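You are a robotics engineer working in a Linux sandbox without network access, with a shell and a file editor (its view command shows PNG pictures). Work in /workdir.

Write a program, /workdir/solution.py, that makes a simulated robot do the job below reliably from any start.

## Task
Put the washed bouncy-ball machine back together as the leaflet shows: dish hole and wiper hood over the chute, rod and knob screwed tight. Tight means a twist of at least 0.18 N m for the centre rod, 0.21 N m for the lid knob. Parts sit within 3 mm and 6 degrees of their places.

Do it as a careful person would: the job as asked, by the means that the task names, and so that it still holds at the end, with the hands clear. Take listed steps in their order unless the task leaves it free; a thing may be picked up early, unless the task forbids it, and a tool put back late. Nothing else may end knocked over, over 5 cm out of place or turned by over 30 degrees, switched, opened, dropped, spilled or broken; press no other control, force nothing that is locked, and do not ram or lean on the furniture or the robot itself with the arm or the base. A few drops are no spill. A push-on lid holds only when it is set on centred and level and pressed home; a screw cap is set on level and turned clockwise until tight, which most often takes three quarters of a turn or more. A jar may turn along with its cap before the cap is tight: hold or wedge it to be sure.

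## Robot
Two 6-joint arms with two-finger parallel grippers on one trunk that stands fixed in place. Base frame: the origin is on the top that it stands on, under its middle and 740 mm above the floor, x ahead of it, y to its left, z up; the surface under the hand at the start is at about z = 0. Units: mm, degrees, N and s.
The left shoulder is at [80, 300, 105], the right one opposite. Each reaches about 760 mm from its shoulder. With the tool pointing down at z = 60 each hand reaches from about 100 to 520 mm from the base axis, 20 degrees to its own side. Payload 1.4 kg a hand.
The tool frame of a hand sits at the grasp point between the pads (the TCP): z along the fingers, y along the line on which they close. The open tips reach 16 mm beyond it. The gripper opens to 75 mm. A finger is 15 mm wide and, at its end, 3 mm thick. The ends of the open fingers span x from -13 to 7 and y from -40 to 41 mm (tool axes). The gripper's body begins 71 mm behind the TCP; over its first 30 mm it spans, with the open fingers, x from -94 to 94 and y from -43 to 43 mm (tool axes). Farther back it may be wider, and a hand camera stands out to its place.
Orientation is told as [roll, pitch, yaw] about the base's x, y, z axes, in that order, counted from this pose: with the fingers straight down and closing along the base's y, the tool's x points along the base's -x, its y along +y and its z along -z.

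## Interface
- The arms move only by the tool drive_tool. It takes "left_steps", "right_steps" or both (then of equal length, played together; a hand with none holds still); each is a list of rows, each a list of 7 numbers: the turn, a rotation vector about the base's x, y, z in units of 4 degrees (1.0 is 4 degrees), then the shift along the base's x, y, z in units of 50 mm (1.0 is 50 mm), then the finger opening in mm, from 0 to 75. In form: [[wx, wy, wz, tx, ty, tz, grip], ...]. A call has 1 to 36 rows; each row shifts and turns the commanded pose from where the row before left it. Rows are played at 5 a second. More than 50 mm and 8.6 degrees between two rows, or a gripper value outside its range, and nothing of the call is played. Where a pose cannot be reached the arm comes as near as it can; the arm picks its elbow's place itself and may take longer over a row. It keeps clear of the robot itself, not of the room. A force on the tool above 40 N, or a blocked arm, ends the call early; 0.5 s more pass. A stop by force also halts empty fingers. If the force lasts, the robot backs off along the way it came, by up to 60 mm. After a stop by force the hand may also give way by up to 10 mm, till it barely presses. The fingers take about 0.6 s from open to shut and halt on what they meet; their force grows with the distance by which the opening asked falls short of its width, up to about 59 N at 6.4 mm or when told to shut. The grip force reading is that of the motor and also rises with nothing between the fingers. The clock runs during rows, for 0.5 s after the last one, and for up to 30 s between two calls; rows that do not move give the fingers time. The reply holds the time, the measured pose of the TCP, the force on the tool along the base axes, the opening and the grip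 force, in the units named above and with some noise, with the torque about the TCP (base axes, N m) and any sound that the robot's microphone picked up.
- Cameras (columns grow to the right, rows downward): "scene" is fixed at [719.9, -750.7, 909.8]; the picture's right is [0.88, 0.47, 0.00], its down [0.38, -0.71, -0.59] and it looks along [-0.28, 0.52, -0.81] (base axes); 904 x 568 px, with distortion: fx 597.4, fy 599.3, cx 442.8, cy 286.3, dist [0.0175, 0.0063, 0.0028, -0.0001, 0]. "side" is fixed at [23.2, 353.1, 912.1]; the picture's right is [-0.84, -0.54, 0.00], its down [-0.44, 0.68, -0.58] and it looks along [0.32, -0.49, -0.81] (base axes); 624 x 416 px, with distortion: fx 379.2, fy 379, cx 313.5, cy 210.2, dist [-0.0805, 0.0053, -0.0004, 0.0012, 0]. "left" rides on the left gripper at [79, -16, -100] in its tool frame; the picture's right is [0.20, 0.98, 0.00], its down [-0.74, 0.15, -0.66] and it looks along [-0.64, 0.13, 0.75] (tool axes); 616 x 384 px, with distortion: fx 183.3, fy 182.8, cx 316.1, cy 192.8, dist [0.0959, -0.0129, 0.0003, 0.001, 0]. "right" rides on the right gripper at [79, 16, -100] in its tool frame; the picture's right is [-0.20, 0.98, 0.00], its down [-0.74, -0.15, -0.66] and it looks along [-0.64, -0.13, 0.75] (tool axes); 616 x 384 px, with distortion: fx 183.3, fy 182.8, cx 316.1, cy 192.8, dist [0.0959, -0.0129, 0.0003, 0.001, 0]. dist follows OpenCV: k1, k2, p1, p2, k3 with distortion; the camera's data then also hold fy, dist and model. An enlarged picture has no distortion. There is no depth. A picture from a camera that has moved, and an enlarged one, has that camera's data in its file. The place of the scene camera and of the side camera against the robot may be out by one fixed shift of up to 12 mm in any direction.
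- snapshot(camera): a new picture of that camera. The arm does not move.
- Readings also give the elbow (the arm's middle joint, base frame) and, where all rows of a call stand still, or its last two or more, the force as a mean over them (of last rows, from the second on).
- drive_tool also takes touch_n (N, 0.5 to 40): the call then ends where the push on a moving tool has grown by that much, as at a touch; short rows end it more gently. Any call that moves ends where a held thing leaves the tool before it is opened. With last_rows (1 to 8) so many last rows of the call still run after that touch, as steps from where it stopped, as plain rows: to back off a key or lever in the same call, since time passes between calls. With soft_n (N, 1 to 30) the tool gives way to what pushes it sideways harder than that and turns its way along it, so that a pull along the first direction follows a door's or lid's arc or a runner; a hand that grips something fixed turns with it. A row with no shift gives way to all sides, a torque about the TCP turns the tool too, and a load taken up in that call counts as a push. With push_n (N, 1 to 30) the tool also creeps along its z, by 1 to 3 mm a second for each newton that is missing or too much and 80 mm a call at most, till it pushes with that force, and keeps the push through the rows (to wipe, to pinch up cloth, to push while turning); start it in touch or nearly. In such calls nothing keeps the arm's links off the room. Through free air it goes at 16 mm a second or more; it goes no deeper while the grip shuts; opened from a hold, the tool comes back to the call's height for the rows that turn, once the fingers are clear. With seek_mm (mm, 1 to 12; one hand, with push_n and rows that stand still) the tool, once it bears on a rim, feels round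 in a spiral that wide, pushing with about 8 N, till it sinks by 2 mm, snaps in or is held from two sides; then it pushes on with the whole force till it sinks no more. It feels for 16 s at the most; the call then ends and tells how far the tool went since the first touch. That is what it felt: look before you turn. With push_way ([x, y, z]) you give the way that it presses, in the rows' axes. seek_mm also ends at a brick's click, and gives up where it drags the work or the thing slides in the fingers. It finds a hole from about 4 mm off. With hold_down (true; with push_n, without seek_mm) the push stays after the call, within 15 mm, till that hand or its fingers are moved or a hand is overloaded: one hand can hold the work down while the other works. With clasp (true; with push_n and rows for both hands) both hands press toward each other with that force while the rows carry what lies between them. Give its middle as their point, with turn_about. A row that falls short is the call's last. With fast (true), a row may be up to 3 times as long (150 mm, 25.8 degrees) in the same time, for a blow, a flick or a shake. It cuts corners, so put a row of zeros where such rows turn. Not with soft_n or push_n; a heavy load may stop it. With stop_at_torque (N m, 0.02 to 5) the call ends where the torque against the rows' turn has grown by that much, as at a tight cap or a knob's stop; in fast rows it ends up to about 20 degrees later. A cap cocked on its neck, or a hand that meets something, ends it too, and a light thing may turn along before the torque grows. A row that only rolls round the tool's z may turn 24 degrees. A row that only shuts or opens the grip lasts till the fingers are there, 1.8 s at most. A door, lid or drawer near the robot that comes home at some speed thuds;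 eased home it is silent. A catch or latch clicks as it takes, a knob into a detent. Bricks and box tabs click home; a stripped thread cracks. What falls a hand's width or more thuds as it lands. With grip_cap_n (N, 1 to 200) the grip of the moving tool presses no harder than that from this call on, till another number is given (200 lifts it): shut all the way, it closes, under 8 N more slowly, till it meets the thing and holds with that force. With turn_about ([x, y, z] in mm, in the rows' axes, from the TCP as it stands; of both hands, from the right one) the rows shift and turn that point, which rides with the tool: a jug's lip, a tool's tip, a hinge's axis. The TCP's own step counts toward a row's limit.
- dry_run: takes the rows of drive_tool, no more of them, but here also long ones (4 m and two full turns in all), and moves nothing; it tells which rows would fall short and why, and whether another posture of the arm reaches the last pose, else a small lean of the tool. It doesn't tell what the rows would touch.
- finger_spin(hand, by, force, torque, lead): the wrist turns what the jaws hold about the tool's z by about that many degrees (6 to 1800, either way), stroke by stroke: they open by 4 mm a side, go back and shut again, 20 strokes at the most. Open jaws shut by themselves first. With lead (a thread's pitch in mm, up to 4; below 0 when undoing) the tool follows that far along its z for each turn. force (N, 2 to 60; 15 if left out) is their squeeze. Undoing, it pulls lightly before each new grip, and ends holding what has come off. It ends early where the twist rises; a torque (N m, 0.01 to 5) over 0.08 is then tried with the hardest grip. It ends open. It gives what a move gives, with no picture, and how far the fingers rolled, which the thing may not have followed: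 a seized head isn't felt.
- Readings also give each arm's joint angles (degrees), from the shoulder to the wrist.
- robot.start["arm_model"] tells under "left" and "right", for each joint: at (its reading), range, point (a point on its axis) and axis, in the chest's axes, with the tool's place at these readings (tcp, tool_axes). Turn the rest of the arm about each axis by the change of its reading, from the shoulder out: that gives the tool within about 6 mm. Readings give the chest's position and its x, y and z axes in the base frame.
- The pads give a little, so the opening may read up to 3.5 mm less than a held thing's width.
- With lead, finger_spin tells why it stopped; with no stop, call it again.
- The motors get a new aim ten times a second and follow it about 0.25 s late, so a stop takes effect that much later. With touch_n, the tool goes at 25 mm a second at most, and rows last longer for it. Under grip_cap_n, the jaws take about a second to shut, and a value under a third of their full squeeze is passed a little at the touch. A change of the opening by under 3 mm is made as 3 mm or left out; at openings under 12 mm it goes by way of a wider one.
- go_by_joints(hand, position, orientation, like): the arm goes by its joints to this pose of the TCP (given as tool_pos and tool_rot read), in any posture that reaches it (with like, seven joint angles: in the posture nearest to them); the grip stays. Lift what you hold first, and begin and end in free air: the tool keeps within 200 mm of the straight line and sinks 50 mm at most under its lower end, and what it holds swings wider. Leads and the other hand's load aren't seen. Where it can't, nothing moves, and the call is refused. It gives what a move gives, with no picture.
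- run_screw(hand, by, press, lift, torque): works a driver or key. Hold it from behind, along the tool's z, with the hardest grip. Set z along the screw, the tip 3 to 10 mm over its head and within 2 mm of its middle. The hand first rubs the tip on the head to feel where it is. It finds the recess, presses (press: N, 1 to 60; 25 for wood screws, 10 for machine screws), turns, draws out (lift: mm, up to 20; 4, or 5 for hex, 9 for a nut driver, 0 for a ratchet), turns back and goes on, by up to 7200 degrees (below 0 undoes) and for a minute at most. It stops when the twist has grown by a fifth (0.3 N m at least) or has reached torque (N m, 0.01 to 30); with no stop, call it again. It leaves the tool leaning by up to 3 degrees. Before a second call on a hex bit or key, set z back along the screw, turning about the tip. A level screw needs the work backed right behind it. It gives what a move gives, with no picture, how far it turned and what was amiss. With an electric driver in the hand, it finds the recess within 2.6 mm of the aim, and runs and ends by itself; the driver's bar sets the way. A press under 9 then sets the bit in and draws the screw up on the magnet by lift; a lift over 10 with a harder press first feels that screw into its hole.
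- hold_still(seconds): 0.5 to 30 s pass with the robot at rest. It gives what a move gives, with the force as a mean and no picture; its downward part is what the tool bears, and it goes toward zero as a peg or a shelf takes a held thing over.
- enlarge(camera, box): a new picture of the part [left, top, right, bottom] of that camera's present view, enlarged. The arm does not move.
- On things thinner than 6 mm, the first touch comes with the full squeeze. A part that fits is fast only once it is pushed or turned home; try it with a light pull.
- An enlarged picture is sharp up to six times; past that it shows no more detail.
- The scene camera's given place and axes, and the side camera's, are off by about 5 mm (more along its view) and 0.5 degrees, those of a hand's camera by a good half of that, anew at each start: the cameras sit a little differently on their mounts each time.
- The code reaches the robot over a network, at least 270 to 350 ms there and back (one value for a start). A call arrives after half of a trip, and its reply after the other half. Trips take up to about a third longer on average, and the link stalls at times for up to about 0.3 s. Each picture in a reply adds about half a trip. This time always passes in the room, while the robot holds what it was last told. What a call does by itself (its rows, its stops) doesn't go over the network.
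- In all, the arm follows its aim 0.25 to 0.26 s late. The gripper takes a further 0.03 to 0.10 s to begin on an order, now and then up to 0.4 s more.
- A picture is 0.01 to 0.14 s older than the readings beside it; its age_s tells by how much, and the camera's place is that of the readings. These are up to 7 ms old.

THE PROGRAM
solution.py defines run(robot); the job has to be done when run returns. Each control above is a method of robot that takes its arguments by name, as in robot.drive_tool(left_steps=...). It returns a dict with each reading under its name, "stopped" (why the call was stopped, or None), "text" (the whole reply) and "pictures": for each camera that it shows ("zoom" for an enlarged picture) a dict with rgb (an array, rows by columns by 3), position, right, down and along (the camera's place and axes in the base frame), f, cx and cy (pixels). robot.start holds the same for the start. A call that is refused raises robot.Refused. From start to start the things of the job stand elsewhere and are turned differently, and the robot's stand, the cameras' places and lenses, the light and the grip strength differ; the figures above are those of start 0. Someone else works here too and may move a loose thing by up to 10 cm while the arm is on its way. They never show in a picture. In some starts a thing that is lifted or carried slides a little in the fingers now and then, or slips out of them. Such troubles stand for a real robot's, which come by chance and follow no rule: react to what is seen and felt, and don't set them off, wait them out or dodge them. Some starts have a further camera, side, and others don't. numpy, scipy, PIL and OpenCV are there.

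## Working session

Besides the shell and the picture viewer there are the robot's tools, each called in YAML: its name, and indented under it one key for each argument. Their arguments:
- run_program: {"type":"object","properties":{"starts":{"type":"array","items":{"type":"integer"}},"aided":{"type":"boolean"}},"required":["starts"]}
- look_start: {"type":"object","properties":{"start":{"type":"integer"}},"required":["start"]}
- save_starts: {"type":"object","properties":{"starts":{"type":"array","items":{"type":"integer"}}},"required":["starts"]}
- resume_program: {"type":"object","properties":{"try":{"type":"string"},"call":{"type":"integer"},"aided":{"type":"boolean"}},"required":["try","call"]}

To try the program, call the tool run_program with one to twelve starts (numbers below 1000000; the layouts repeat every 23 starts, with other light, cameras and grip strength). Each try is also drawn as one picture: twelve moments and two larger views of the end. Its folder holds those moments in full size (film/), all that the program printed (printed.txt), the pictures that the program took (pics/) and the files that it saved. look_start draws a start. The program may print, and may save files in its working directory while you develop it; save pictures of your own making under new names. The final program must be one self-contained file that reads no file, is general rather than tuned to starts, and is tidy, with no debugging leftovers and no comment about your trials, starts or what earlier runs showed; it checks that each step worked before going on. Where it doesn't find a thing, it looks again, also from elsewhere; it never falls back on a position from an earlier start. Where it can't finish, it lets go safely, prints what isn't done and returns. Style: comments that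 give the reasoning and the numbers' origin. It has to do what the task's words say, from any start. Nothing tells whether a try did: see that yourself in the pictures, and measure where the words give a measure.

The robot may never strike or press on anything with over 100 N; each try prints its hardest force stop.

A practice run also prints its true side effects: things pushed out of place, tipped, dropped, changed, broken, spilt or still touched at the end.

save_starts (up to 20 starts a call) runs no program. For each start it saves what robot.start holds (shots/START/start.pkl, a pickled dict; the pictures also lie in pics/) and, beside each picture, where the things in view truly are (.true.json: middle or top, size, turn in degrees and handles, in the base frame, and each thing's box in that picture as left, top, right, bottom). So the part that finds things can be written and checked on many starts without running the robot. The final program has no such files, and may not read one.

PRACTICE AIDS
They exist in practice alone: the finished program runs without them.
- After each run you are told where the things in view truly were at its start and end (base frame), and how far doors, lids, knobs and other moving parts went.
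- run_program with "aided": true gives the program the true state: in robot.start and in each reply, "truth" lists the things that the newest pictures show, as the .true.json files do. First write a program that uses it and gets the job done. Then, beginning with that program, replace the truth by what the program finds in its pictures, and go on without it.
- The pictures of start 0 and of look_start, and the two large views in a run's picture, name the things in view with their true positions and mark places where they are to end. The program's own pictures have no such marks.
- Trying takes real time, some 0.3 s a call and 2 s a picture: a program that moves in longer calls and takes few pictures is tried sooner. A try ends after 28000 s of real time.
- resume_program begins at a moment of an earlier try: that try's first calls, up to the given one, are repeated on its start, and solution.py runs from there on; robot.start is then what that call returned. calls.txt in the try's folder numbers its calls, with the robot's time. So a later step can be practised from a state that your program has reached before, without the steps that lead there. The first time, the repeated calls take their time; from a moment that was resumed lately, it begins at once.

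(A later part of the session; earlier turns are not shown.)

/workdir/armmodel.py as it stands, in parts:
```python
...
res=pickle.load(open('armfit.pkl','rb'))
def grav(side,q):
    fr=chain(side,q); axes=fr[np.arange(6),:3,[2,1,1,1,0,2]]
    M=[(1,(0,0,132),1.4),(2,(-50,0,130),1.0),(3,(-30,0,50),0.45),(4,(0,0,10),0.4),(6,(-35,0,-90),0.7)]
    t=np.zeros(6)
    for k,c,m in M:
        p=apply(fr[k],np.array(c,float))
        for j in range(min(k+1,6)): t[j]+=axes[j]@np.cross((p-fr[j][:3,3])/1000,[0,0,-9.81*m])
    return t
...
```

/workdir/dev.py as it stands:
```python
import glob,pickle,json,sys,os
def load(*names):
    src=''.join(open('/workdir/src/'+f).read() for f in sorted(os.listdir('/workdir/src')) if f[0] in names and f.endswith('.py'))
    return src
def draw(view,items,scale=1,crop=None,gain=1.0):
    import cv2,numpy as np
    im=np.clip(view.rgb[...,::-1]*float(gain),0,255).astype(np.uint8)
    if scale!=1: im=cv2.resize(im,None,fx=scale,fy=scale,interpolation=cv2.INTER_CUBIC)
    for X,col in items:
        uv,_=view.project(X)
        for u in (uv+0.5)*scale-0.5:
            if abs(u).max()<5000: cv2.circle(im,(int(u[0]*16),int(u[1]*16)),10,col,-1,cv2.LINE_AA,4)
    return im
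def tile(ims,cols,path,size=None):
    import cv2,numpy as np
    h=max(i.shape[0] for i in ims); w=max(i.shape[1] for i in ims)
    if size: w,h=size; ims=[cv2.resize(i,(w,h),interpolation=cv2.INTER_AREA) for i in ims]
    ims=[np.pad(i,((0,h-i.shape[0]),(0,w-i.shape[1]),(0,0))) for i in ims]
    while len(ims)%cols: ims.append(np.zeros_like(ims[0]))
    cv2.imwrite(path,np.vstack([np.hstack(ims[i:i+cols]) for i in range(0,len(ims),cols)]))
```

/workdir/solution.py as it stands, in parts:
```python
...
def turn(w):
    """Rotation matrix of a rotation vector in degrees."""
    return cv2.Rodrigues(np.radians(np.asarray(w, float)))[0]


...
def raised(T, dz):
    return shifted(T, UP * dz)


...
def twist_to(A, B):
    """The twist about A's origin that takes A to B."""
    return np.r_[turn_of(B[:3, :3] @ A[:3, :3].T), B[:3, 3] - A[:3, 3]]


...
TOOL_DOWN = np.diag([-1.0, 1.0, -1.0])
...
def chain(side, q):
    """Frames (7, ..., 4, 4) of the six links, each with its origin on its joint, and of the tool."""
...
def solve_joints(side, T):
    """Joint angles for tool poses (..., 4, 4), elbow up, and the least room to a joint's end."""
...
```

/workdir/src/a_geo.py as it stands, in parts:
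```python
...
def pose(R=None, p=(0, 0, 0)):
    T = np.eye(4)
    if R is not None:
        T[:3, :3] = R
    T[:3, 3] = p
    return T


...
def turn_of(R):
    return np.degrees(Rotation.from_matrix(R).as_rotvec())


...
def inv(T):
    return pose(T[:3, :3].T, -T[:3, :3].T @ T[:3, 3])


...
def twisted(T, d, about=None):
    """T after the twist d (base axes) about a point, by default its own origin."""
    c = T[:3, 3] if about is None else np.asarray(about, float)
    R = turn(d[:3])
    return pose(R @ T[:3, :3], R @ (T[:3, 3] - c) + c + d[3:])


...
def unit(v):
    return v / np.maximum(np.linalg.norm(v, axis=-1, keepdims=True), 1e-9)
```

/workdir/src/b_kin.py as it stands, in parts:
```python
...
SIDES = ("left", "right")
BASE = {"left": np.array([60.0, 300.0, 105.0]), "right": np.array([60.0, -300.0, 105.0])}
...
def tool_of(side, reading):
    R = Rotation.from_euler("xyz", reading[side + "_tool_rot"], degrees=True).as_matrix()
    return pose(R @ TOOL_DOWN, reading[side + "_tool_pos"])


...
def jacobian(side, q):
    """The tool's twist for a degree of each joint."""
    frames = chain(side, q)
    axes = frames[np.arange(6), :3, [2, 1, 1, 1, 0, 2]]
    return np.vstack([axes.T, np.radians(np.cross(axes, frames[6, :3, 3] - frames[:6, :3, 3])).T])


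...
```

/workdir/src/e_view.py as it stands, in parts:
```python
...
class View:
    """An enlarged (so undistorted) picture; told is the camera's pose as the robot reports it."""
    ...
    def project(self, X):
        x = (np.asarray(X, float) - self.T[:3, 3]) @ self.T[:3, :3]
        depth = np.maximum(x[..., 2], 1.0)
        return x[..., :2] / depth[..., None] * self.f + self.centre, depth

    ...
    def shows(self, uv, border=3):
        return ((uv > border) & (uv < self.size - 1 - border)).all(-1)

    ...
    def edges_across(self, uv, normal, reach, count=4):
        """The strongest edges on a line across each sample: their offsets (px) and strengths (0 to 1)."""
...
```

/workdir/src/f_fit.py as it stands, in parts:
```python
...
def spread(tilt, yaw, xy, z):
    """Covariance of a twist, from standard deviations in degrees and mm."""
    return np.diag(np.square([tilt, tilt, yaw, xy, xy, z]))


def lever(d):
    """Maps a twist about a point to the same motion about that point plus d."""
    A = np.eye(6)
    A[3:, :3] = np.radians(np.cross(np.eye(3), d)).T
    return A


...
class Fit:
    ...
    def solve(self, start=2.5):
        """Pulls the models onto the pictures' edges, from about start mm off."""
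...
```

```bash
cd /workdir; cat runs/008_start0/log.txt
```

```text
 [0, 0, 0] {} t 1.7 [-0.  -0.  -0.1  0.  -0.3  0. ] [0.1, -0.6, -0.5] [0.2, 0.14, -0.13] None
t: 1.7
left_tool_pos: [397.6, 296.5, 109.0]
left_tool_rot: [-0.2, 1.3, 0.0]
left_force: [0.1, -0.6, -0.5]
left_mean force: [0.2, 0.14, -0.13]
left_wrist_torque: [-0.02, -0.02, 0.03]
left_width: 0.0
left_grasp_force: 45.1
left_joint angles: [0.5, 25.8, 0.0, 76.7, 78.8, 89.8, 0.5]
left_elbow: [194.8, 299.1, 343.0]
right_tool_pos: [397.7, -296.6, 117.1]
right_tool_rot: [0.2, 2.1, 0.1]
right_force: [0.2, -0.3, 0.2]
right_mean force: [-0.12, 0.13, -0.26]
right_wrist_torque: [-0.02, 0.02, 0.03]
right_width: 75.0
right_grasp_force: 0.0
right_joint angles: [0.4, 26.7, 0.0, 73.8, 81.6, 89.8, 0.4]
right_elbow: [198.0, -298.8, 340.9]
left joints allow a turn about the tool's z of: [120.0, -120.0]
chest position: [0.1, -0.0, 104.9]
chest axes: [[1.0, 0.0, 0.0], [0.0, 1.0, 0.0], [0.0, 0.0, 1.0]]
 [0, 0, 0] {} t 2.8 [-0.  -0.  -0.1  0.  -0.3  0. ] [0.3, -0.2, 0.0] [-0.42, -0.21, -0.09] None
 [0, 0, 0] {} t 4.0 [-0.  -0.  -0.1  0.  -0.3  0. ] [0.5, 0.3, 0.6] [-0.08, -0.14, -0.03] None
 [0, 0, 0] {} t 5.0 [-0.  -0.  -0.1  0.  -0.3  0. ] [-0.2, 0.8, 0.2] [-0.15, 0.11, 0.09] None
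 [0, 0, 0] {} t 6.1 [-0.  -0.  -0.1  0.  -0.3  0. ] [0.5, -0.5, 0.4] [-0.01, -0.11, 0.29] None
 [0, 0, 0] {} t 7.1 [-0.  -0.  -0.1  0.  -0.3  0. ] [-0.1, -0.7, -0.3] [0.27, -0.04, -0.17] None
 [0, 0, 0] {} t 8.2 [-0.  -0.  -0.1  0.  -0.3  0. ] [0.1, 0.2, 0.0] [0.23, -0.09, 0.06] None
 [0, 0.3, 0] {} t 9.3 [-0.  -0.  -0.1  0.  -0.3  0. ] [0.0, 1.0, -0.7] None None
 [0, 0.3, 0] {} t 10.4 [ 0.  -0.1  0.   0.1  0.   0.1] [1.6, -0.6, 1.1] None None
 [0, 0.3, 0] {} t 11.6 [0. 0. 0. 0. 0. 0.] [1.9, -0.3, 0.5] None None
 [0, 0.3, 0] {} t 12.6 [0.  0.  0.  0.  0.2 0. ] [0.7, -0.7, 0.4] None None
 [0, 0.3, 0] {} t 13.7 [0.  0.  0.  0.  0.2 0. ] [1.7, 0.3, 1.3] None None
 [0, 0.3, 0] {} t 14.8 [0.  0.  0.  0.1 0.7 0.1] [-1.1, 0.1, -0.5] None None
 [0, 0.3, 0] {} t 15.9 [0.  0.  0.  0.1 0.7 0.1] [-0.9, -0.1, 0.6] None None
 [0, 0.3, 0] {} t 17.0 [0.  0.  0.  0.1 0.9 0.1] [-1.6, -0.2, 0.1] None None
 [0, 0.3, 0] {} t 18.1 [ 0.  -0.1 -0.1  0.   0.9  0.4] [4.6, 0.2, 1.2] None None
 [0, 0.3, 0] {} t 19.3 [0.  0.  0.  0.1 1.7 0.1] [0.1, -0.2, -0.1] None None
 [0, 0.3, 0] {} t 20.4 [0.  0.  0.  0.1 2.3 0.3] [-3.9, -1.4, -2.0] None None
 [0, 0.3, 0] {} t 21.6 [0.  0.  0.  0.2 2.5 0.4] [-1.8, -1.0, -0.3] None None
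 [0, 0.3, 0] {} t 22.6 [0.  0.  0.  0.2 2.3 0.4] [-0.6, 0.0, 0.0] None None
 [0, 0.3, 0] {} t 23.7 [ 0.  -0.1  0.   0.2  3.7  0.2] [0.5, -0.3, 0.0] None None
 [0, 0.3, 0] {} t 24.8 [ 0.  -0.1  0.   0.2  3.7  0.1] [-0.5, -0.7, -0.7] None None
 [0, 0.3, 0] {} t 25.9 [ 0.  -0.1  0.   0.2  3.7  0.1] [0.4, -0.1, 0.3] None None
 [0, 0, -0.3] {} t 27.0 [ 0.  -0.1  0.   0.2  3.7  0.1] [-0.1, -0.4, 0.0] None None
 [0, 0, -0.3] {} t 28.1 [ 0.  -0.1  0.   0.4  4.   0. ] [-0.2, -1.2, 0.6] None None
 [0, 0, -0.3] {} t 29.2 [ 0.  -0.1  0.   0.4  4.   0. ] [0.6, 0.2, 1.0] None None
 [0, 0, -0.3] {} t 30.3 [ 0.  -0.1  0.   0.4  4.   0. ] [0.2, -0.4, 0.4] None None
 [0, 0, -0.3] {} t 31.3 [ 0.   0.   0.   0.   3.9 -0.5] [1.7, -0.3, 1.5] None None
 [0, 0, -0.3] {} t 32.4 [-0.   0.1 -0.  -0.3  3.8 -1.4] [2.0, -0.3, 1.9] None None
 [0, 0, -0.3] {} t 33.5 [-0.   0.1 -0.  -0.5  3.9 -1.3] [1.8, -0.2, 0.6] None None
 [0, 0, -0.3] {} t 34.6 [ 0.   0.   0.  -0.1  3.8 -1.5] [0.3, -1.5, 1.0] None None
 [0, 0, -0.3] {} t 35.7 [ 0.   0.   0.  -0.1  3.8 -1.5] [0.2, 0.4, 0.3] None None
 [0, 0, -0.3] {} t 36.8 [ 0.   0.   0.  -0.1  3.8 -1.5] [1.3, -0.6, 0.8] None None
 [0, 0, -0.3] {} t 38.0 [-0.   0.3  0.  -1.1  3.7 -3.9] [-5.9, 0.7, -3.1] None None
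 [0, 0, -0.3] {} t 39.2 [-0.   0.2 -0.  -0.9  3.8 -3.8] [0.0, 0.4, 0.0] None None
 [0, 0, -0.3] {} t 40.2 [-0.   0.2 -0.  -0.9  3.8 -3.8] [0.2, -0.5, 0.6] None None
 [0, 0, -0.3] {} t 41.4 [-0.   0.2 -0.  -0.9  3.9 -3.8] [-0.3, -0.5, 0.4] None None
 [0, 0, -0.3] {} t 42.4 [-0.   0.2 -0.  -0.8  3.9 -3.8] [-0.3, -0.5, 0.0] None None
 [0, 0, -0.3] {} t 43.5 [-0.   0.2 -0.  -0.9  4.7 -4.3] [-5.2, -0.8, -1.6] None None
 [0, 0, -70] {} t 45.8 [  0.   -0.3  -0.    0.5   4.8 -72. ] [2.2, -1.2, 2.7] None None
 [0, 0, -40] {'touch_n': 5} t 48.3 [  0.   -0.2  -0.1  -0.1   3.7 -92.8] [5.0, 0.6, 0.8] None stopped in row 8 (left hand): the force on the tool changed by as much as was asked; the commanded pose now lies on the row's line, as far along as the tool got
t: 48.3
left_tool_pos: [397.5, 300.5, 16.2]
left_tool_rot: [-0.2, 1.1, 0.0]
left_force: [5.0, 0.6, 0.8]
left_wrist_torque: [0.02, 0.02, -0.07]
left_width: 0.0
left_grasp_force: 44.8
left_joint angles: [-0.2, 28.8, 0.0, 93.7, 58.6, 89.8, -0.2]
left_elbow: [206.9, 299.8, 336.0]
right_tool_pos: [397.7, -296.7, 117.2]
right_tool_rot: [0.2, 2.1, 0.1]
right_force: [-0.8, 0.2, -0.2]
right_wrist_torque: [0.0, -0.01, 0.02]
right_width: 75.0
right_grasp_force: 0.1
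right_joint angles: [0.4, 26.7, 0.0, 73.8, 81.6, 89.8, 0.4]
right_elbow: [198.0, -298.8, 340.9]
left joints allow a turn about the tool's z of: [120.0, -120.0]
chest position: [0.1, -0.0, 104.9]
chest axes: [[1.0, 0.0, 0.0], [0.0, 1.0, 0.0], [0.0, 0.0, 1.0]]
stopped in row 8 (left hand): the force on the tool changed by as much as was asked; the commanded pose now lies on the row's line, as far along as the tool got
 [0, 0, 0] {} t 49.7 [  0.   -0.2  -0.1   0.    4.1 -93.1] [0.1, 0.0, 0.8] [0.47, -0.06, 0.57] None
 [0, 0, -1.5] {} t 50.8 [  0.   -0.3  -0.    0.4   4.4 -93.2] [3.5, 0.1, 1.3] None None
 [0, 0, -1.5] {} t 51.9 [  0.   -0.2  -0.    0.3   4.3 -93.3] [0.1, -0.9, 1.8] None None
 [0, 0, -1.5] {} t 53.0 [  0.   -0.3  -0.1   0.4   4.2 -93.4] [0.5, -0.7, 3.1] None None
 [0, 0, -1.5] {} t 54.0 [  0.   -0.4   0.    0.5   4.8 -93.3] [7.1, 0.5, 3.8] None None
 [0, 0, -1.5] {} t 55.2 [  0.   -0.4   0.    0.4   4.6 -93.5] [2.5, -0.3, 4.8] None None
 [0, 0, -1.5] {} t 56.3 [  0.   -0.4   0.    0.5   4.2 -93.6] [1.6, 1.0, 4.7] None None
 [0, 0, -1.5] {} t 57.4 [  0.   -0.4   0.    0.5   4.5 -93.7] [3.4, -0.3, 6.4] None None
 [0, 0, -1.5] {} t 58.5 [  0.   -0.4   0.    0.5   4.4 -94. ] [2.8, -0.5, 7.2] None None
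 [0, 0, 0] {} t 60.0 [  0.   -0.4   0.    0.5   4.4 -94. ] [2.3, -0.5, 7.3] [2.83, -0.19, 6.94] None
 [0, 0, 3] {} t 61.1 [  0.   -0.4   0.    0.5   4.7 -93.8] [2.7, -1.0, 5.4] None None
 [0, 0, 3] {} t 62.2 [  0.   -0.4   0.    0.4   4.4 -93.6] [0.7, 0.7, 2.1] None None
 [0, 0, 3] {} t 63.3 [  0.   -0.3  -0.    0.3   4.4 -93.4] [1.1, -0.3, 1.5] None None
 [0, 0, 3] {} t 64.5 [  0.   -0.2  -0.1  -0.5   3.6 -92.9] [0.0, -0.1, -2.2] None None
 [0, 0, 20] {} t 65.7 [ -0.    0.2  -0.    0.1   4.8 -77.6] [6.1, -1.0, -1.0] None None
 [0, 0, -40] {'touch_n': 10} t 70.2 [  0.   -0.1  -0.1  -1.    4.2 -92. ] [2.8, 0.1, 0.7] None stopped in row 18 (left hand): the force on the tool changed by as much as was asked; the commanded pose now lies on the row's line, as far along as the tool got
t: 70.2
left_tool_pos: [396.6, 301.0, 17.0]
left_tool_rot: [-0.2, 1.2, 0.0]
left_force: [2.8, 0.1, 0.7]
left_wrist_torque: [0.02, 0.09, -0.03]
left_width: 0.0
left_grasp_force: 45.1
left_joint angles: [-0.2, 28.7, 0.0, 93.7, 58.9, 89.8, -0.2]
left_elbow: [207.1, 301.1, 337.1]
right_tool_pos: [397.8, -296.7, 117.2]
right_tool_rot: [0.2, 2.1, 0.1]
right_force: [-0.2, -0.6, -0.3]
right_wrist_torque: [0.0, -0.01, -0.04]
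right_width: 75.0
right_grasp_force: 0.1
right_joint angles: [0.4, 26.7, 0.0, 73.8, 81.6, 89.8, 0.4]
right_elbow: [198.0, -298.8, 340.9]
left joints allow a turn about the tool's z of: [120.0, -120.0]
chest position: [0.1, -0.0, 104.9]
chest axes: [[1.0, 0.0, 0.0], [0.0, 1.0, 0.0], [0.0, 0.0, 1.0]]
stopped in row 18 (left hand): the force on the tool changed by as much as was asked; the commanded pose now lies on the row's line, as far along as the tool got
 [0, 0, 20] {} t 71.6 [ -0.    0.2  -0.   -0.8   4.4 -77.6] [0.2, 0.2, 0.0] None None
 [0, 0, -15] {} t 73.1 [  0.   -0.4   0.    0.4   4.5 -86.5] [-0.8, 0.2, 0.2] None None
 [0, 0, 0] {'push_n': 8} t 75.5 [  0.   -0.5   0.    0.4   4.3 -94.2] [4.1, -0.4, 7.6] [2.98, -0.15, 6.18] None
t: 75.5
left_tool_pos: [398.0, 301.1, 14.8]
left_tool_rot: [-0.2, 0.8, 0.1]
left_force: [4.1, -0.4, 7.6]
left_mean force: [2.98, -0.15, 6.18]
left_wrist_torque: [0.01, 0.05, -0.07]
left_width: 0.0
left_grasp_force: 44.4
left_joint angles: [-0.3, 28.7, 0.0, 94.1, 58.1, 89.8, -0.2]
left_elbow: [206.9, 301.0, 337.0]
right_tool_pos: [397.8, -296.7, 117.2]
right_tool_rot: [0.2, 2.1, 0.1]
right_force: [-0.2, 0.5, 0.9]
right_mean force: [-0.25, 0.0, -0.28]
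right_wrist_torque: [-0.02, 0.0, 0.02]
right_width: 75.0
right_grasp_force: 0.0
right_joint angles: [0.4, 26.7, 0.0, 73.8, 81.6, 89.8, 0.4]
right_elbow: [198.0, -298.8, 340.9]
left joints allow a turn about the tool's z of: [120.0, -120.0]
chest position: [0.1, -0.0, 104.9]
chest axes: [[1.0, 0.0, 0.0001], [0.0, 1.0, 0.0001], [-0.0001, -0.0001, 1.0]]
 [0, 0, 0] {} t 77.0 [  0.   -0.5   0.    0.4   4.3 -94.2] [3.9, -0.9, 7.0] [4.09, -0.23, 7.4] None
 [0, 0, 20] {} t 78.3 [ -0.    0.3   0.   -1.7   4.5 -88.9] [-0.3, -0.8, -1.3] None None
 [0, 0, -40] {'touch_n': 2} t 79.6 [  0.    0.    0.   -0.7   4.5 -90.3] [0.6, 0.2, -0.2] None stopped in row 2 (left hand): the force on the tool changed by as much as was asked; the commanded pose now lies on the row's line, as far along as the tool got
 [0, 0, 40] {} t 81.0 [ -0.    0.3  -0.1  -1.2   3.9 -52.4] [-7.1, 0.2, -1.3] None None
['stopped', 'text', '1.08 times; it has an f, cx and cy of its own', 'pictures'] 1.08 times; it has an f, cx and cy of its own {'position': array([320. , 285. , 158.5]), 'right': array([-0.2 ,  0.98,  0.  ]), 'down': array([0.75, 0.16, 0.64]), 'along': array([ 0.62,  0.13, -0.77]), 'f': 197.8, 'cx': 310.3, 'cy': 193.3, 'age_s': 0.038}
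```

```bash
cd /workdir
cat > /tmp/t.py <<'E'
import dev,pickle
exec(dev.load(*'abcdefg'))
ims=[]
for S in (1,19):
    out,TT=pickle.load(open(f'runs/007_start{S}/arm.pkl','rb'))
    L=[o for o in out if o['tag']=='finger']
    for o in (L[0],L[1],L[5]):
        v=View(o['side'],o['pic']); ims.append(dev.draw(v,[],gain=2.2)); print(o['r'][o['side']+'_width'],v.f)
dev.tile(ims,3,'view/a.png')
E
python3 - < /tmp/t.py
```

```text
75.0 476.5
40.0 476.5
9.9 476.5
74.9 476.5
40.0 476.5
10.1 476.5
```

View /workdir/view/a.png

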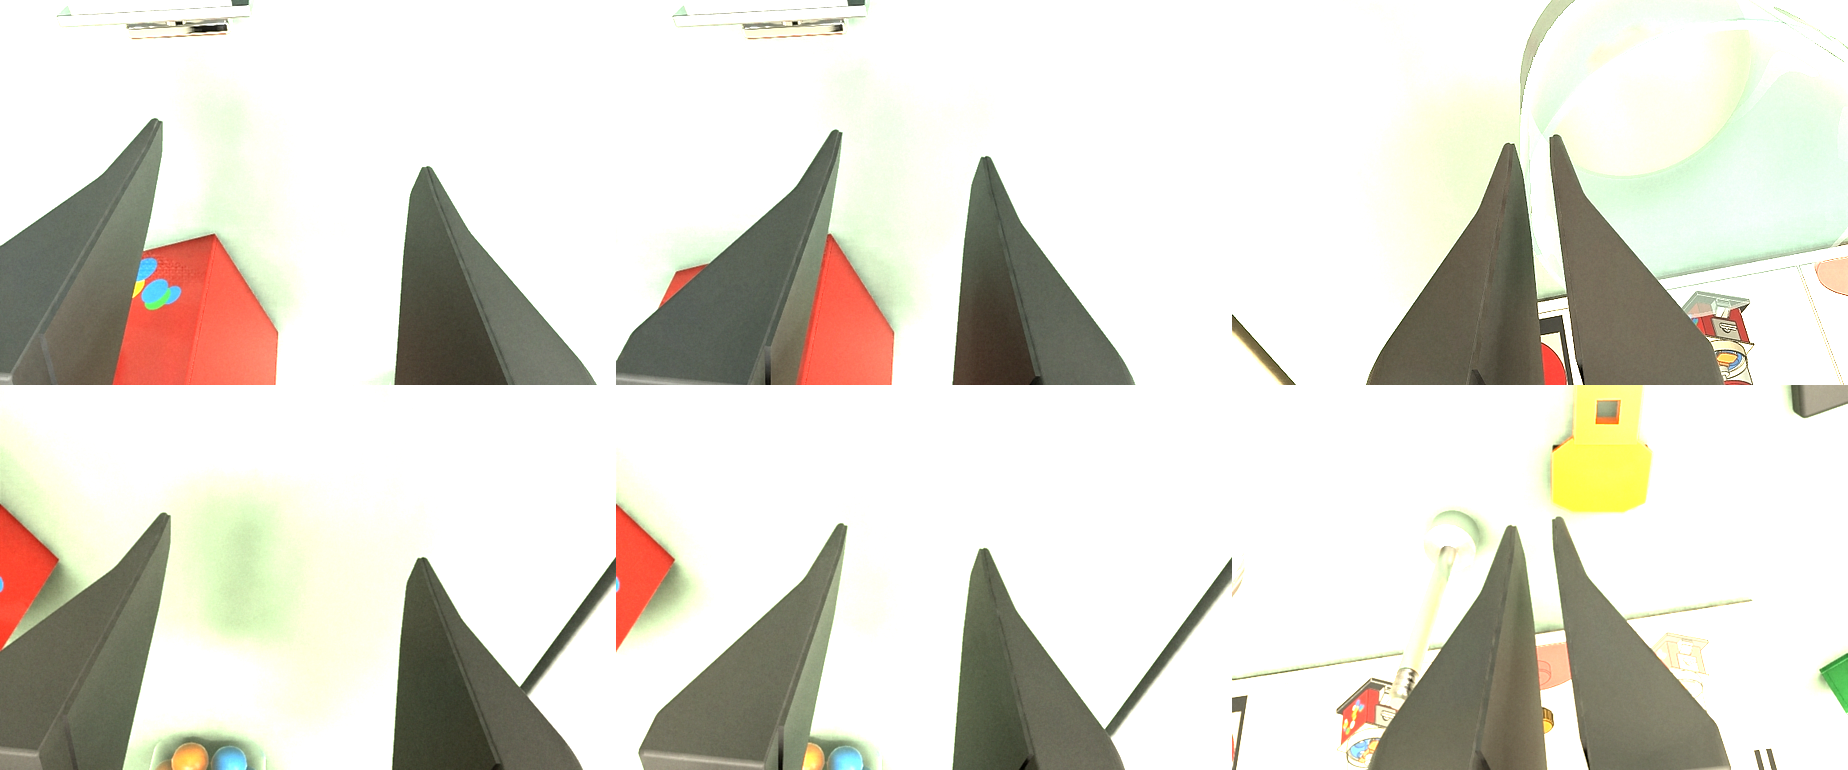

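```bash
cd /workdir; cat > fingerfit.py <<'E'
import dev,pickle
from scipy.optimize import least_squares
exec(dev.load(*'abcdefg'))
np.set_printoptions(precision=2,suppress=True,linewidth=200)
hands=[]
for S in (1,10,19,21):
    out,TT=pickle.load(open(f'runs/007_start{S}/arm.pkl','rb'))
    for side in SIDES:
        A=[o for o in out if o['side']==side]
        m0=np.mean([inv(tool_of(side,o['r']))@View(side,o['pic']).told for o in A],0); m0=pose(Rotation.from_matrix(m0[:3,:3]).as_matrix(),m0[:3,3])
        print(S,side,m0[:3,3],turn_of(m0[:3,:3]))
        hands.append((m0,[(View(side,o['pic']),o['r'][side+'_width']) for o in A if o['tag']=='finger']))
# sections: z, front x, back x, inner y, outer y
P0=np.array([[16,6,-5,0,2.5],[0,7.5,-14,0,5.5],[-36,7.5,-55,1,17]],float)
def curves(P):
    L=[]
    for xi,yi in ((1,3),(1,4),(2,3)):
        for k in range(len(P)-1):
            a,b=(np.array([p[xi],p[yi],p[0]]) for p in P[k:k+2]); t=np.linspace(.12,.88,14)[:,None]; L.append((a+t*(b-a),(xi,yi)))
    p=P[0]; L.append((np.array([[p[1],p[3]+t*(p[4]-p[3]),p[0]] for t in(.3,.4,.5,.6,.7)]),(0,0)))
    return L
def pts(P,w,s,eye):
    out=[];tan=[]
    inner=s*eye[1]<w/2-4
    for X,k in curves(P):
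        if k==(2,3) and not inner: continue
        if k==(1,3) and inner: continue
        X=(X+[0,w/2,0])*[1,s,1]; out.append(X); tan.append(np.tile(unit(X[-1]-X[0]),(len(X),1)))
    return np.vstack(out),np.vstack(tan)
x=np.r_[P0.ravel(),np.zeros(6*len(hands))]
def each(x):
    P=x[:15].reshape(3,5)
    for i,(m0,L) in enumerate(hands):
        for v,w in L:
            v.T=twisted(m0,x[15+6*i:21+6*i])
            X,t=(np.vstack(a) for a in zip(*[pts(P,w,s,m0[:3,3]) for s in(1,-1)]))
            yield v,X,t
for reach in (20,14,10,6,4,3):
    obs=[]
    for v,X,t in each(x):
        uv=v.project(X)[0]; n=unit(v.project(X+t)[0]-uv)[:,::-1]*[1,-1]
        from scipy.ndimage import map_coordinates
        off,st=v.edges_across(uv,n,reach,1); obs.append((uv+off*n,n,(st[:,0]>.8)&v.shows(uv)))
    def f(x):
        R=[((v.project(X)[0]-o)*n).sum(1)*ok for (v,X,t),(o,n,ok) in zip(each(x),obs)]
        sg=np.array([[.02,.1,2,.05,1],[10,.1,9,.3,9],[.01,.1,9,2,9]]).ravel()
        return np.r_[np.concatenate(R),(x[:15]-P0.ravel())/sg,(x[15:].reshape(-1,6)/[.3,.3,.3,2,2,2]).ravel()]
    s=least_squares(f,x,loss='soft_l1',f_scale=1,max_nfev=8); x=s.x
    print(reach,np.median(np.abs(s.fun)))
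print(x[:15].reshape(3,5)); print(x[15:].reshape(-1,6),x[15:].reshape(-1,6).mean(0))
ims=[dev.draw(v,[(X,(0,0,255))],gain=2) for v,X,t in each(x)]
dev.tile([ims[i] for i in(0,1,5,15,16,14)],3,'view/a.png')
E
python3 fingerfit.py
```

```text
1 left [ 78.13 -17.16 -99.35] [-34.31 -27.95  74.71]
1 right [  78.35   16.45 -100.11] [-29.49 -36.27  96.82]
10 left [ 78.58 -15.59 -99.58] [-34.38 -27.97  74.66]
10 right [  78.92   16.26 -100.15] [-29.51 -36.23  96.79]
19 left [  78.58  -15.83 -100.1 ] [-34.35 -27.96  74.74]
19 right [  78.84   16.28 -100.25] [-29.5  -36.25  96.86]
21 left [ 78.8  -16.58 -99.37] [-34.39 -27.97  74.71]
21 right [  78.51   16.25 -100.24] [-29.53 -36.22  96.78]
20 0.9308539644824017
14 0.5202029016457939
10 0.31741322932577964
6 0.17419737948621178
4 0.13230648440579434
3 0.12196145819741346
[[ 16.     6.93  -2.98  -0.37   2.97]
 [-11.44   7.35 -28.27   0.71   7.58]
 [-36.     7.47 -49.93   2.4   17.74]]
[[-0.24 -0.16 -0.09  2.65  4.81  0.29]
 [-0.03 -0.25 -0.06 -1.2   0.53  3.01]
 [ 0.1   0.06  0.01 -0.42  1.11 -0.46]
 [-0.1  -0.34 -0.08  3.27 -0.21  0.51]
 [-0.18  0.13 -0.07  6.83  2.22 -3.4 ]
 [-0.02 -0.13  0.06 -2.87  0.01  3.35]
 [ 0.2  -0.02  0.32 -0.54  2.3   0.83]
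 [-0.18 -0.15  0.    4.51  1.95 -2.86]] [-0.06 -0.11  0.01  1.53  1.59  0.16]
```

View /workdir/view/a.png

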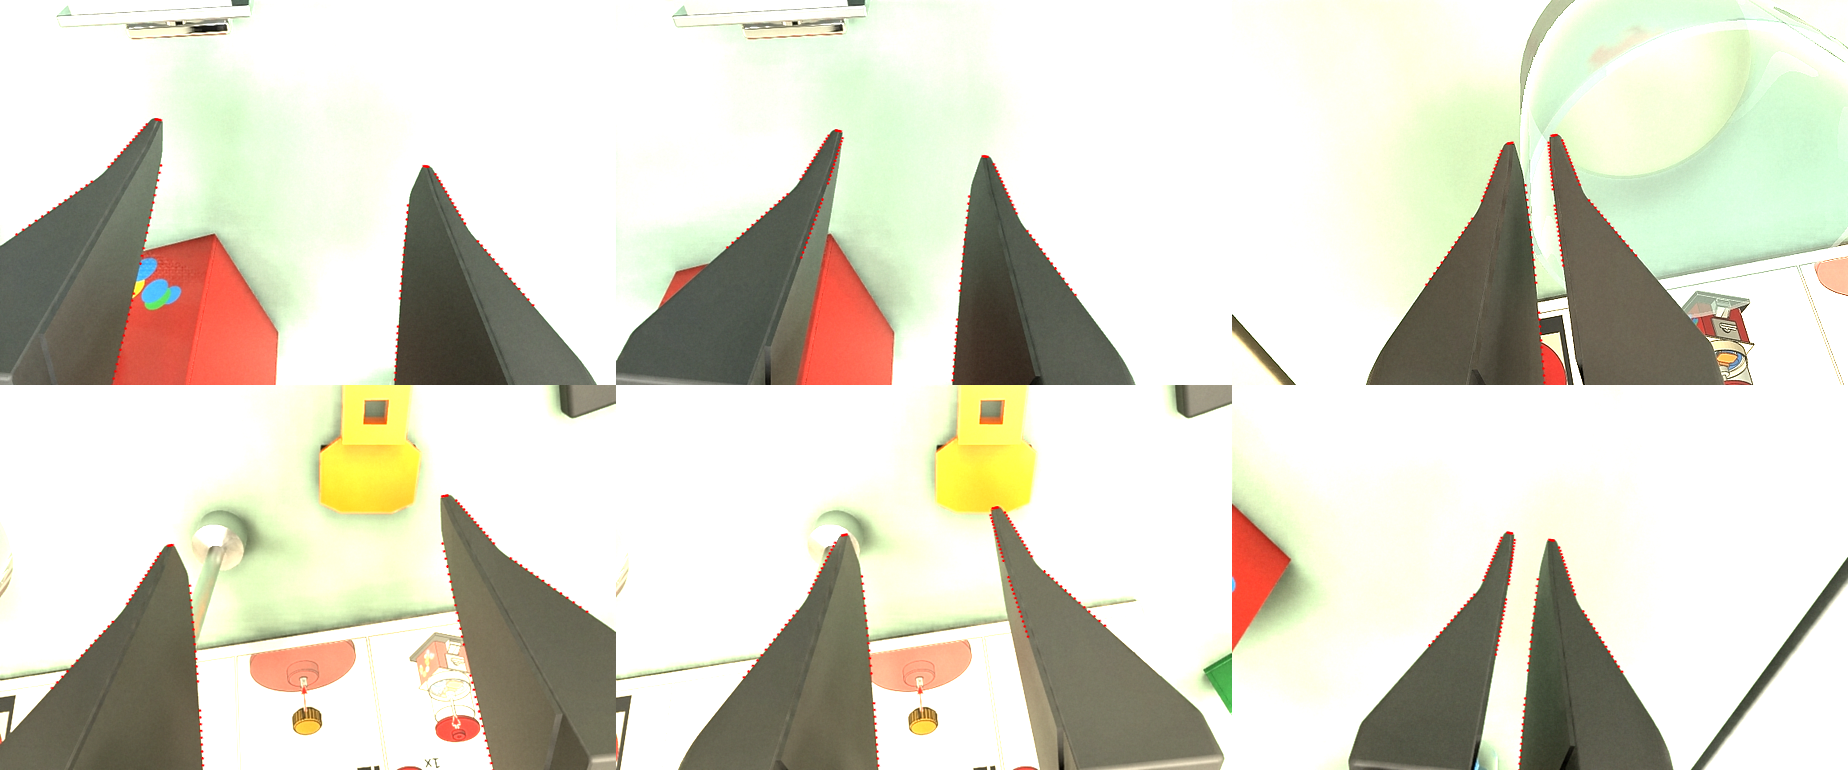

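```bash
cd /workdir; cat > /tmp/prog.py <<'E'
import pickle
def run(robot):
    r=robot.start; rng=np.random.default_rng(0); out=[]
    aim={s:tool_of(s,r) for s in SIDES}
    def play(paths,tag):
        nonlocal r
        st={}
        for s in SIDES:
            st[s+'_steps']=[]
            for B in paths[s]:
                d=twist_to(aim[s],B); aim[s]=B; st[s+'_steps'].append(list(d[:3]/4)+list(d[3:]/50)+[40])
        r=robot.drive_tool(**st); out.append((tag,dict(aim),{s:tool_of(s,r) for s in SIDES},r['stopped']))
    goal={'left':pose(turn([0,-30,0])@TOOL_DOWN,(380,250,260)),'right':pose(turn([0,0,30])@turn([0,-25,0])@TOOL_DOWN,(330,-150,250))}
    play({s:[twisted(aim[s],np.array([0,-2.,0,0,0,10])*k) for k in range(1,7)] for s in SIDES},'up')
    play({s:[twisted(aim[s],twist_to(aim[s],goal[s])*k/10) for k in range(1,11)] for s in SIDES},'go')
    q={s:solve_joints(s,goal[s])[0] for s in SIDES}
    for mode in range(5):
        for k in range(8):
            d=rng.normal(size=6)*[1,1,1,5,5,5]
            P={}
            for s in SIDES:
                P[s]=[twisted(goal[s],d)]*3+[goal[s]]
                if mode==1: P[s]+=[chain(s,q[s]+a*np.array([1,1,-1,1,1,1]))[6] for a in (.6,-.5,.4,-.3,.2,-.1,0)]
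                if mode==2: P[s]+=[chain(s,q[s]+a*np.array([1,1,-1,1,1,1]))[6] for a in (.5,.5,-.4,-.4,.3,.3,-.2,-.2,.1,.1,0)]
                if mode==3: P[s]+=[goal[s]]*8
                if mode==4: P[s]=[twisted(goal[s],d+[0,0,0,0,0,15])]*3+[raised(goal[s],z) for z in (15,15,12,9,6,4,2,1,0)]
            play(P,mode)
    pickle.dump(out,open('o.pkl','wb'))
E
python3 -c "
import dev
open('solution.py','w').write(dev.load(*'ab')+open('/tmp/prog.py').read())"
```

```text
(no output)
```

run_program:
  starts: [23,46]

```text
start 23: the program ran to its end; ended at 125 s after 42 calls; force stops 0; side effects: none; picture: runs/009_start23/film.png
truly, at the start (base frame, mm): machine foot middle [286.0, -188.0, 82.0], turned -118.0 degrees; coin cup middle [470.0, -169.0, 18.0], turned 143.0 degrees; ball chute middle [107.0, 50.0, 17.0], turned 13.0 degrees; machine body middle [481.0, 120.0, 50.0], turned 76.0 degrees; coin mechanism middle [367.0, -2.0, 27.0], turned 115.0 degrees; hopper dish middle [238.0, 179.0, 19.0], turned 71.0 degrees; pocket wheel middle [403.0, -331.0, 12.0], turned -37.0 degrees; wiper plate middle [510.0, -249.0, 12.0], turned -28.0 degrees; clear globe middle [682.0, -430.0, 50.0], turned -133.0 degrees; machine lid middle [516.0, -527.0, 16.0], turned -61.0 degrees; centre rod middle [643.0, -337.0, 58.0], turned -29.0 degrees; lid knob middle [579.0, -350.0, 10.0], turned -34.0 degrees; sealed jar of bouncy balls middle [346.0, 389.0, 61.0], turned -45.0 degrees
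truly, at the end (base frame, mm): machine foot middle [286.0, -188.0, 82.0], turned -118.0 degrees; coin cup middle [470.0, -169.0, 18.0], turned 143.0 degrees; ball chute middle [107.0, 50.0, 17.0], turned 13.0 degrees; machine body middle [481.0, 120.0, 50.0], turned 76.0 degrees; coin mechanism middle [367.0, -2.0, 27.0], turned 115.0 degrees; hopper dish middle [238.0, 179.0, 19.0], turned 71.0 degrees; pocket wheel middle [403.0, -331.0, 12.0], turned -37.0 degrees; wiper plate middle [510.0, -249.0, 12.0], turned -28.0 degrees; clear globe middle [682.0, -430.0, 50.0], turned -133.0 degrees; machine lid middle [516.0, -527.0, 16.0], turned -61.0 degrees; centre rod middle [643.0, -337.0, 58.0], turned -29.0 degrees; lid knob middle [579.0, -350.0, 10.0], turned -34.0 degrees; sealed jar of bouncy balls middle [346.0, 389.0, 61.0], turned -45.0 degrees

start 46: the program ran to its end; ended at 125 s after 42 calls; force stops 0; side effects: none; picture: runs/009_start46/film.png
truly, at the start (base frame, mm): machine foot middle [286.0, -188.0, 82.0], turned -118.0 degrees; coin cup middle [470.0, -169.0, 18.0], turned 143.0 degrees; ball chute middle [107.0, 50.0, 17.0], turned 13.0 degrees; machine body middle [481.0, 120.0, 50.0], turned 76.0 degrees; coin mechanism middle [367.0, -2.0, 27.0], turned 115.0 degrees; hopper dish middle [238.0, 179.0, 19.0], turned 71.0 degrees; pocket wheel middle [403.0, -331.0, 12.0], turned -37.0 degrees; wiper plate middle [510.0, -249.0, 12.0], turned -28.0 degrees; clear globe middle [682.0, -430.0, 50.0], turned -133.0 degrees; machine lid middle [516.0, -527.0, 16.0], turned -61.0 degrees; centre rod middle [643.0, -337.0, 58.0], turned -29.0 degrees; lid knob middle [579.0, -350.0, 10.0], turned -34.0 degrees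; sealed jar of bouncy balls middle [346.0, 389.0, 61.0], turned -45.0 degrees
truly, at the end (base frame, mm): machine foot middle [196.0, -159.0, 82.0], turned -118.0 degrees; coin cup middle [470.0, -169.0, 18.0], turned 143.0 degrees; ball chute middle [107.0, 50.0, 17.0], turned 13.0 degrees; machine body middle [481.0, 120.0, 50.0], turned 76.0 degrees; coin mechanism middle [367.0, -2.0, 27.0], turned 115.0 degrees; hopper dish middle [238.0, 179.0, 19.0], turned 71.0 degrees; pocket wheel middle [403.0, -331.0, 12.0], turned -37.0 degrees; wiper plate middle [510.0, -249.0, 12.0], turned -28.0 degrees; clear globe middle [682.0, -430.0, 50.0], turned -133.0 degrees; machine lid middle [516.0, -527.0, 16.0], turned -61.0 degrees; centre rod middle [643.0, -337.0, 58.0], turned -29.0 degrees; lid knob middle [579.0, -350.0, 10.0], turned -34.0 degrees; sealed jar of bouncy balls middle [346.0, 389.0, 61.0], turned -45.0 degrees
```

```bash
cd /workdir; cat > /tmp/t.py <<'E'
import dev,pickle
exec(dev.load(*'ab'))
np.set_printoptions(precision=2,suppress=True,linewidth=200)
for S in (23,46):
    out=pickle.load(open(f'runs/009_start{S}/o.pkl','rb'))
    for s in SIDES:
        for m in range(5):
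            L=[o for o in out if o[0]==m]
            E=np.array([twist_to(o[1][s],o[2][s]) for o in L]); Q=np.array([solve_joints(s,o[2][s])[0]-solve_joints(s,o[1][s])[0] for o in L])
            print(S,s,m,E.mean(0),E.std(0),Q.std(0))
E
python3 - < /tmp/t.py
```

```text
23 left 0 [-0.05  0.19 -0.04 -0.41 -0.57 -0.3 ] [0.13 0.15 0.11 0.64 0.8  0.62] [0.18 0.19 0.2  0.2  0.19 0.2 ]
23 left 1 [-0.03  0.11  0.11 -0.26 -0.24 -0.1 ] [0.04 0.09 0.08 0.4  0.34 0.55] [0.06 0.12 0.13 0.08 0.04 0.1 ]
23 left 2 [ 0.1   0.03  0.13 -0.26 -0.31  0.56] [0.08 0.12 0.09 0.47 0.21 0.44] [0.07 0.17 0.2  0.16 0.09 0.07]
23 left 3 [ 0.03  0.07 -0.02  0.   -0.3  -0.19] [0.16 0.3  0.18 0.64 0.58 0.94] [0.1  0.32 0.25 0.25 0.15 0.16]
23 left 4 [ 0.11  0.41  0.05 -0.31 -0.14 -0.42] [0.14 0.09 0.19 0.33 0.42 0.38] [0.09 0.07 0.1  0.08 0.17 0.2 ]
23 right 0 [-0.07  0.17  0.1  -0.83 -0.29 -0.81] [0.17 0.17 0.16 1.13 1.06 0.61] [0.19 0.32 0.3  0.15 0.15 0.2 ]
23 right 1 [-0.06 -0.01  0.07 -0.4   0.23 -0.6 ] [0.07 0.09 0.12 0.43 0.41 0.24] [0.06 0.1  0.11 0.05 0.13 0.11]
23 right 2 [-0.09 -0.05  0.1  -0.54 -0.6  -0.45] [0.12 0.06 0.09 0.24 0.41 0.35] [0.09 0.1  0.14 0.13 0.11 0.14]
23 right 3 [ 0.03 -0.1   0.05 -0.51 -0.46 -0.28] [0.1  0.25 0.14 0.6  0.33 1.04] [0.09 0.24 0.39 0.23 0.19 0.11]
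23 right 4 [-0.14  0.17  0.02 -0.41 -0.24 -0.38] [0.13 0.05 0.1  0.55 0.26 0.33] [0.1  0.15 0.21 0.13 0.17 0.1 ]
46 left 0 [-0.02  0.06 -0.06 -0.5  -0.29 -0.02] [0.14 0.18 0.11 0.73 0.83 0.62] [0.19 0.23 0.27 0.19 0.16 0.24]
46 left 1 [ 0.01  0.02  0.06 -0.26 -0.79 -0.03] [0.08 0.11 0.11 0.28 0.42 0.46] [0.1  0.09 0.13 0.13 0.08 0.1 ]
46 left 2 [ 0.12  0.07 -0.01 -0.09 -0.44 -0.39] [0.07 0.15 0.09 0.5  0.29 0.71] [0.06 0.11 0.2  0.11 0.09 0.1 ]
46 left 3 [ 0.12  0.05 -0.04  0.29 -0.3  -0.32] [0.16 0.36 0.24 0.77 0.75 0.82] [0.18 0.44 0.46 0.39 0.19 0.22]
46 left 4 [ 0.16  0.39  0.08 -0.35 -0.23 -0.51] [0.1  0.12 0.13 0.42 0.29 0.29] [0.09 0.18 0.26 0.19 0.12 0.12]
46 right 0 [-0.05  0.22  0.11  0.62  0.2  -1.  ] [0.19 0.22 0.17 1.22 1.09 0.67] [0.23 0.4  0.48 0.19 0.3  0.22]
46 right 1 [-0.09  0.04  0.1   0.48 -0.17 -0.15] [0.08 0.1  0.13 0.41 0.2  0.57] [0.04 0.07 0.12 0.09 0.08 0.11]
46 right 2 [-0.   -0.09  0.13  0.88 -0.06 -0.55] [0.1  0.07 0.09 0.12 0.36 0.38] [0.09 0.08 0.09 0.09 0.08 0.08]
46 right 3 [-0.01 -0.15  0.05  0.23 -0.54 -0.39] [0.05 0.25 0.16 0.57 0.69 0.62] [0.1  0.35 0.39 0.27 0.15 0.12]
46 right 4 [-0.1   0.07  0.05  0.99 -0.19 -0.1 ] [0.21 0.13 0.13 0.38 0.45 0.65] [0.16 0.16 0.29 0.21 0.3  0.17]
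```

```bash
cd /workdir
sed -n '1,/^W=/p' armmodel.py > /tmp/t.py; cat >> /tmp/t.py <<'E'
QS=[]
for S,side in ((21,'left'),(21,'right'),(19,'left'),(10,'right'),(19,'right'),(1,'right')):
    L=[e for e in res[S] if e['side']==side and e['tag']=='pose']
    if (S,side) in((19,'right'),(1,'right')): L=L[:-1]
    if (S,side)==(21,'right'): del L[12]
    m0=np.mean([inv(tool_of(side,e['r']))@e['told'] for e in L],0); m0=pose(Rotation.from_matrix(m0[:3,:3]).as_matrix(),m0[:3,3])
    QS.append((side,[(solve_joints(side,e['told']@inv(m0))[0],e) for e in L]))
def test(extra,amp,play=.12,base=(1.2,8,3),off=1.5,verbose=False):
    tot=0;E=[]
    for side,L in QS:
        A=[];Y=[];N=[]
        for q,e in L:
            C=e['told']; c=C[:3,3]; J=lever(c-chain(side,q)[6][:3,3])@jacobian(side,q)
            A.append(np.hstack([J*off,lever(c-BASE[side])*[base[0],base[0],.1,base[1],base[1],base[2]],np.kron(np.eye(2),C[:3,:3])*[.25,.25,.25,2.5,2.5,2.5],extra(q,J,side)*amp]))
            Y.append(twist_to(C,e['T'])); N.append(J@J.T*play**2+e['cov']+spread(.03,.03,.2,.2))
        from scipy.linalg import block_diag
        A=np.vstack(A);Y=np.concatenate(Y);K=A@A.T+block_diag(*N); Ki=np.linalg.inv(K)
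        tot+=Y@Ki@Y+np.linalg.slogdet(K)[1]
        a=Ki@Y
        E+=[np.linalg.solve(Ki[i:i+6,i:i+6],a[i:i+6]) for i in range(0,len(Y),6)]
    return round(tot),np.sqrt((np.array(E)**2).mean(0))
def rff(n,l):
    R=np.random.default_rng(1).normal(size=(n,7))*([1/l]*6+[10])
    return lambda q,J,s:np.kron(J,np.cos(R@np.r_[q,1])*np.sqrt(2/n))
har=lambda q,J,s:np.hstack([J*f(k*np.radians(q)) for f in(np.sin,np.cos) for k in(1,2)])
sag=lambda q,J,s:J*grav(s,q)*[1,.3,.3,1,2,5]
for amp in (.2,.4,.8):
    print(amp,'rff',test(rff(12,70),amp),test(rff(40,70),amp),'\n  har',test(har,amp),'sag',test(sag,amp),'\n  both',test(lambda *a:np.hstack([har(*a),2*sag(*a)]),amp))
both=lambda *a:np.hstack([har(*a),2*sag(*a)])
for p in (.06,.09,.15): print(p,test(both,.3,play=p))
for b in ((.3,8,3),(1.2,8,8),(1.2,4,1)): print(b,test(both,.3,base=b))
E
python3 - < /tmp/t.py
```

```text
0.2 rff (178, array([0.2 , 0.23, 0.15, 2.03, 1.1 , 1.31])) (163, array([0.18, 0.22, 0.15, 1.98, 1.1 , 1.23])) 
  har (181, array([0.21, 0.25, 0.15, 2.02, 1.01, 1.23])) sag (121, array([0.16, 0.21, 0.14, 2.05, 1.06, 1.17])) 
  both (152, array([0.19, 0.22, 0.14, 1.99, 1.01, 1.19]))
0.4 rff (209, array([0.19, 0.26, 0.16, 1.98, 1.15, 1.41])) (209, array([0.17, 0.24, 0.17, 1.88, 1.16, 1.29])) 
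  har (224, array([0.26, 0.3 , 0.17, 1.99, 1.  , 1.33])) sag (116, array([0.16, 0.2 , 0.14, 2.05, 1.07, 1.17])) 
  both (202, array([0.23, 0.26, 0.16, 1.92, 1.01, 1.25]))
0.8 rff (308, array([0.2 , 0.32, 0.18, 1.97, 1.3 , 1.58])) (344, array([0.19, 0.29, 0.2 , 1.77, 1.3 , 1.39])) 
  har (293, array([0.35, 0.4 , 0.22, 2.06, 1.1 , 1.68])) sag (133, array([0.16, 0.2 , 0.14, 2.06, 1.08, 1.2 ])) 
  both (285, array([0.3 , 0.34, 0.2 , 1.91, 1.09, 1.49]))
0.06 (209, array([0.21, 0.24, 0.16, 2.  , 0.98, 1.18]))
0.09 (179, array([0.21, 0.24, 0.15, 1.98, 0.99, 1.19]))
0.15 (189, array([0.21, 0.24, 0.15, 1.92, 1.03, 1.24]))
(0.3, 8, 3) (195, array([0.22, 0.25, 0.17, 2.01, 1.08, 1.26]))
(1.2, 8, 8) (174, array([0.21, 0.24, 0.15, 1.81, 0.99, 1.28]))
(1.2, 4, 1) (218, array([0.21, 0.24, 0.16, 2.39, 1.15, 1.19]))
```

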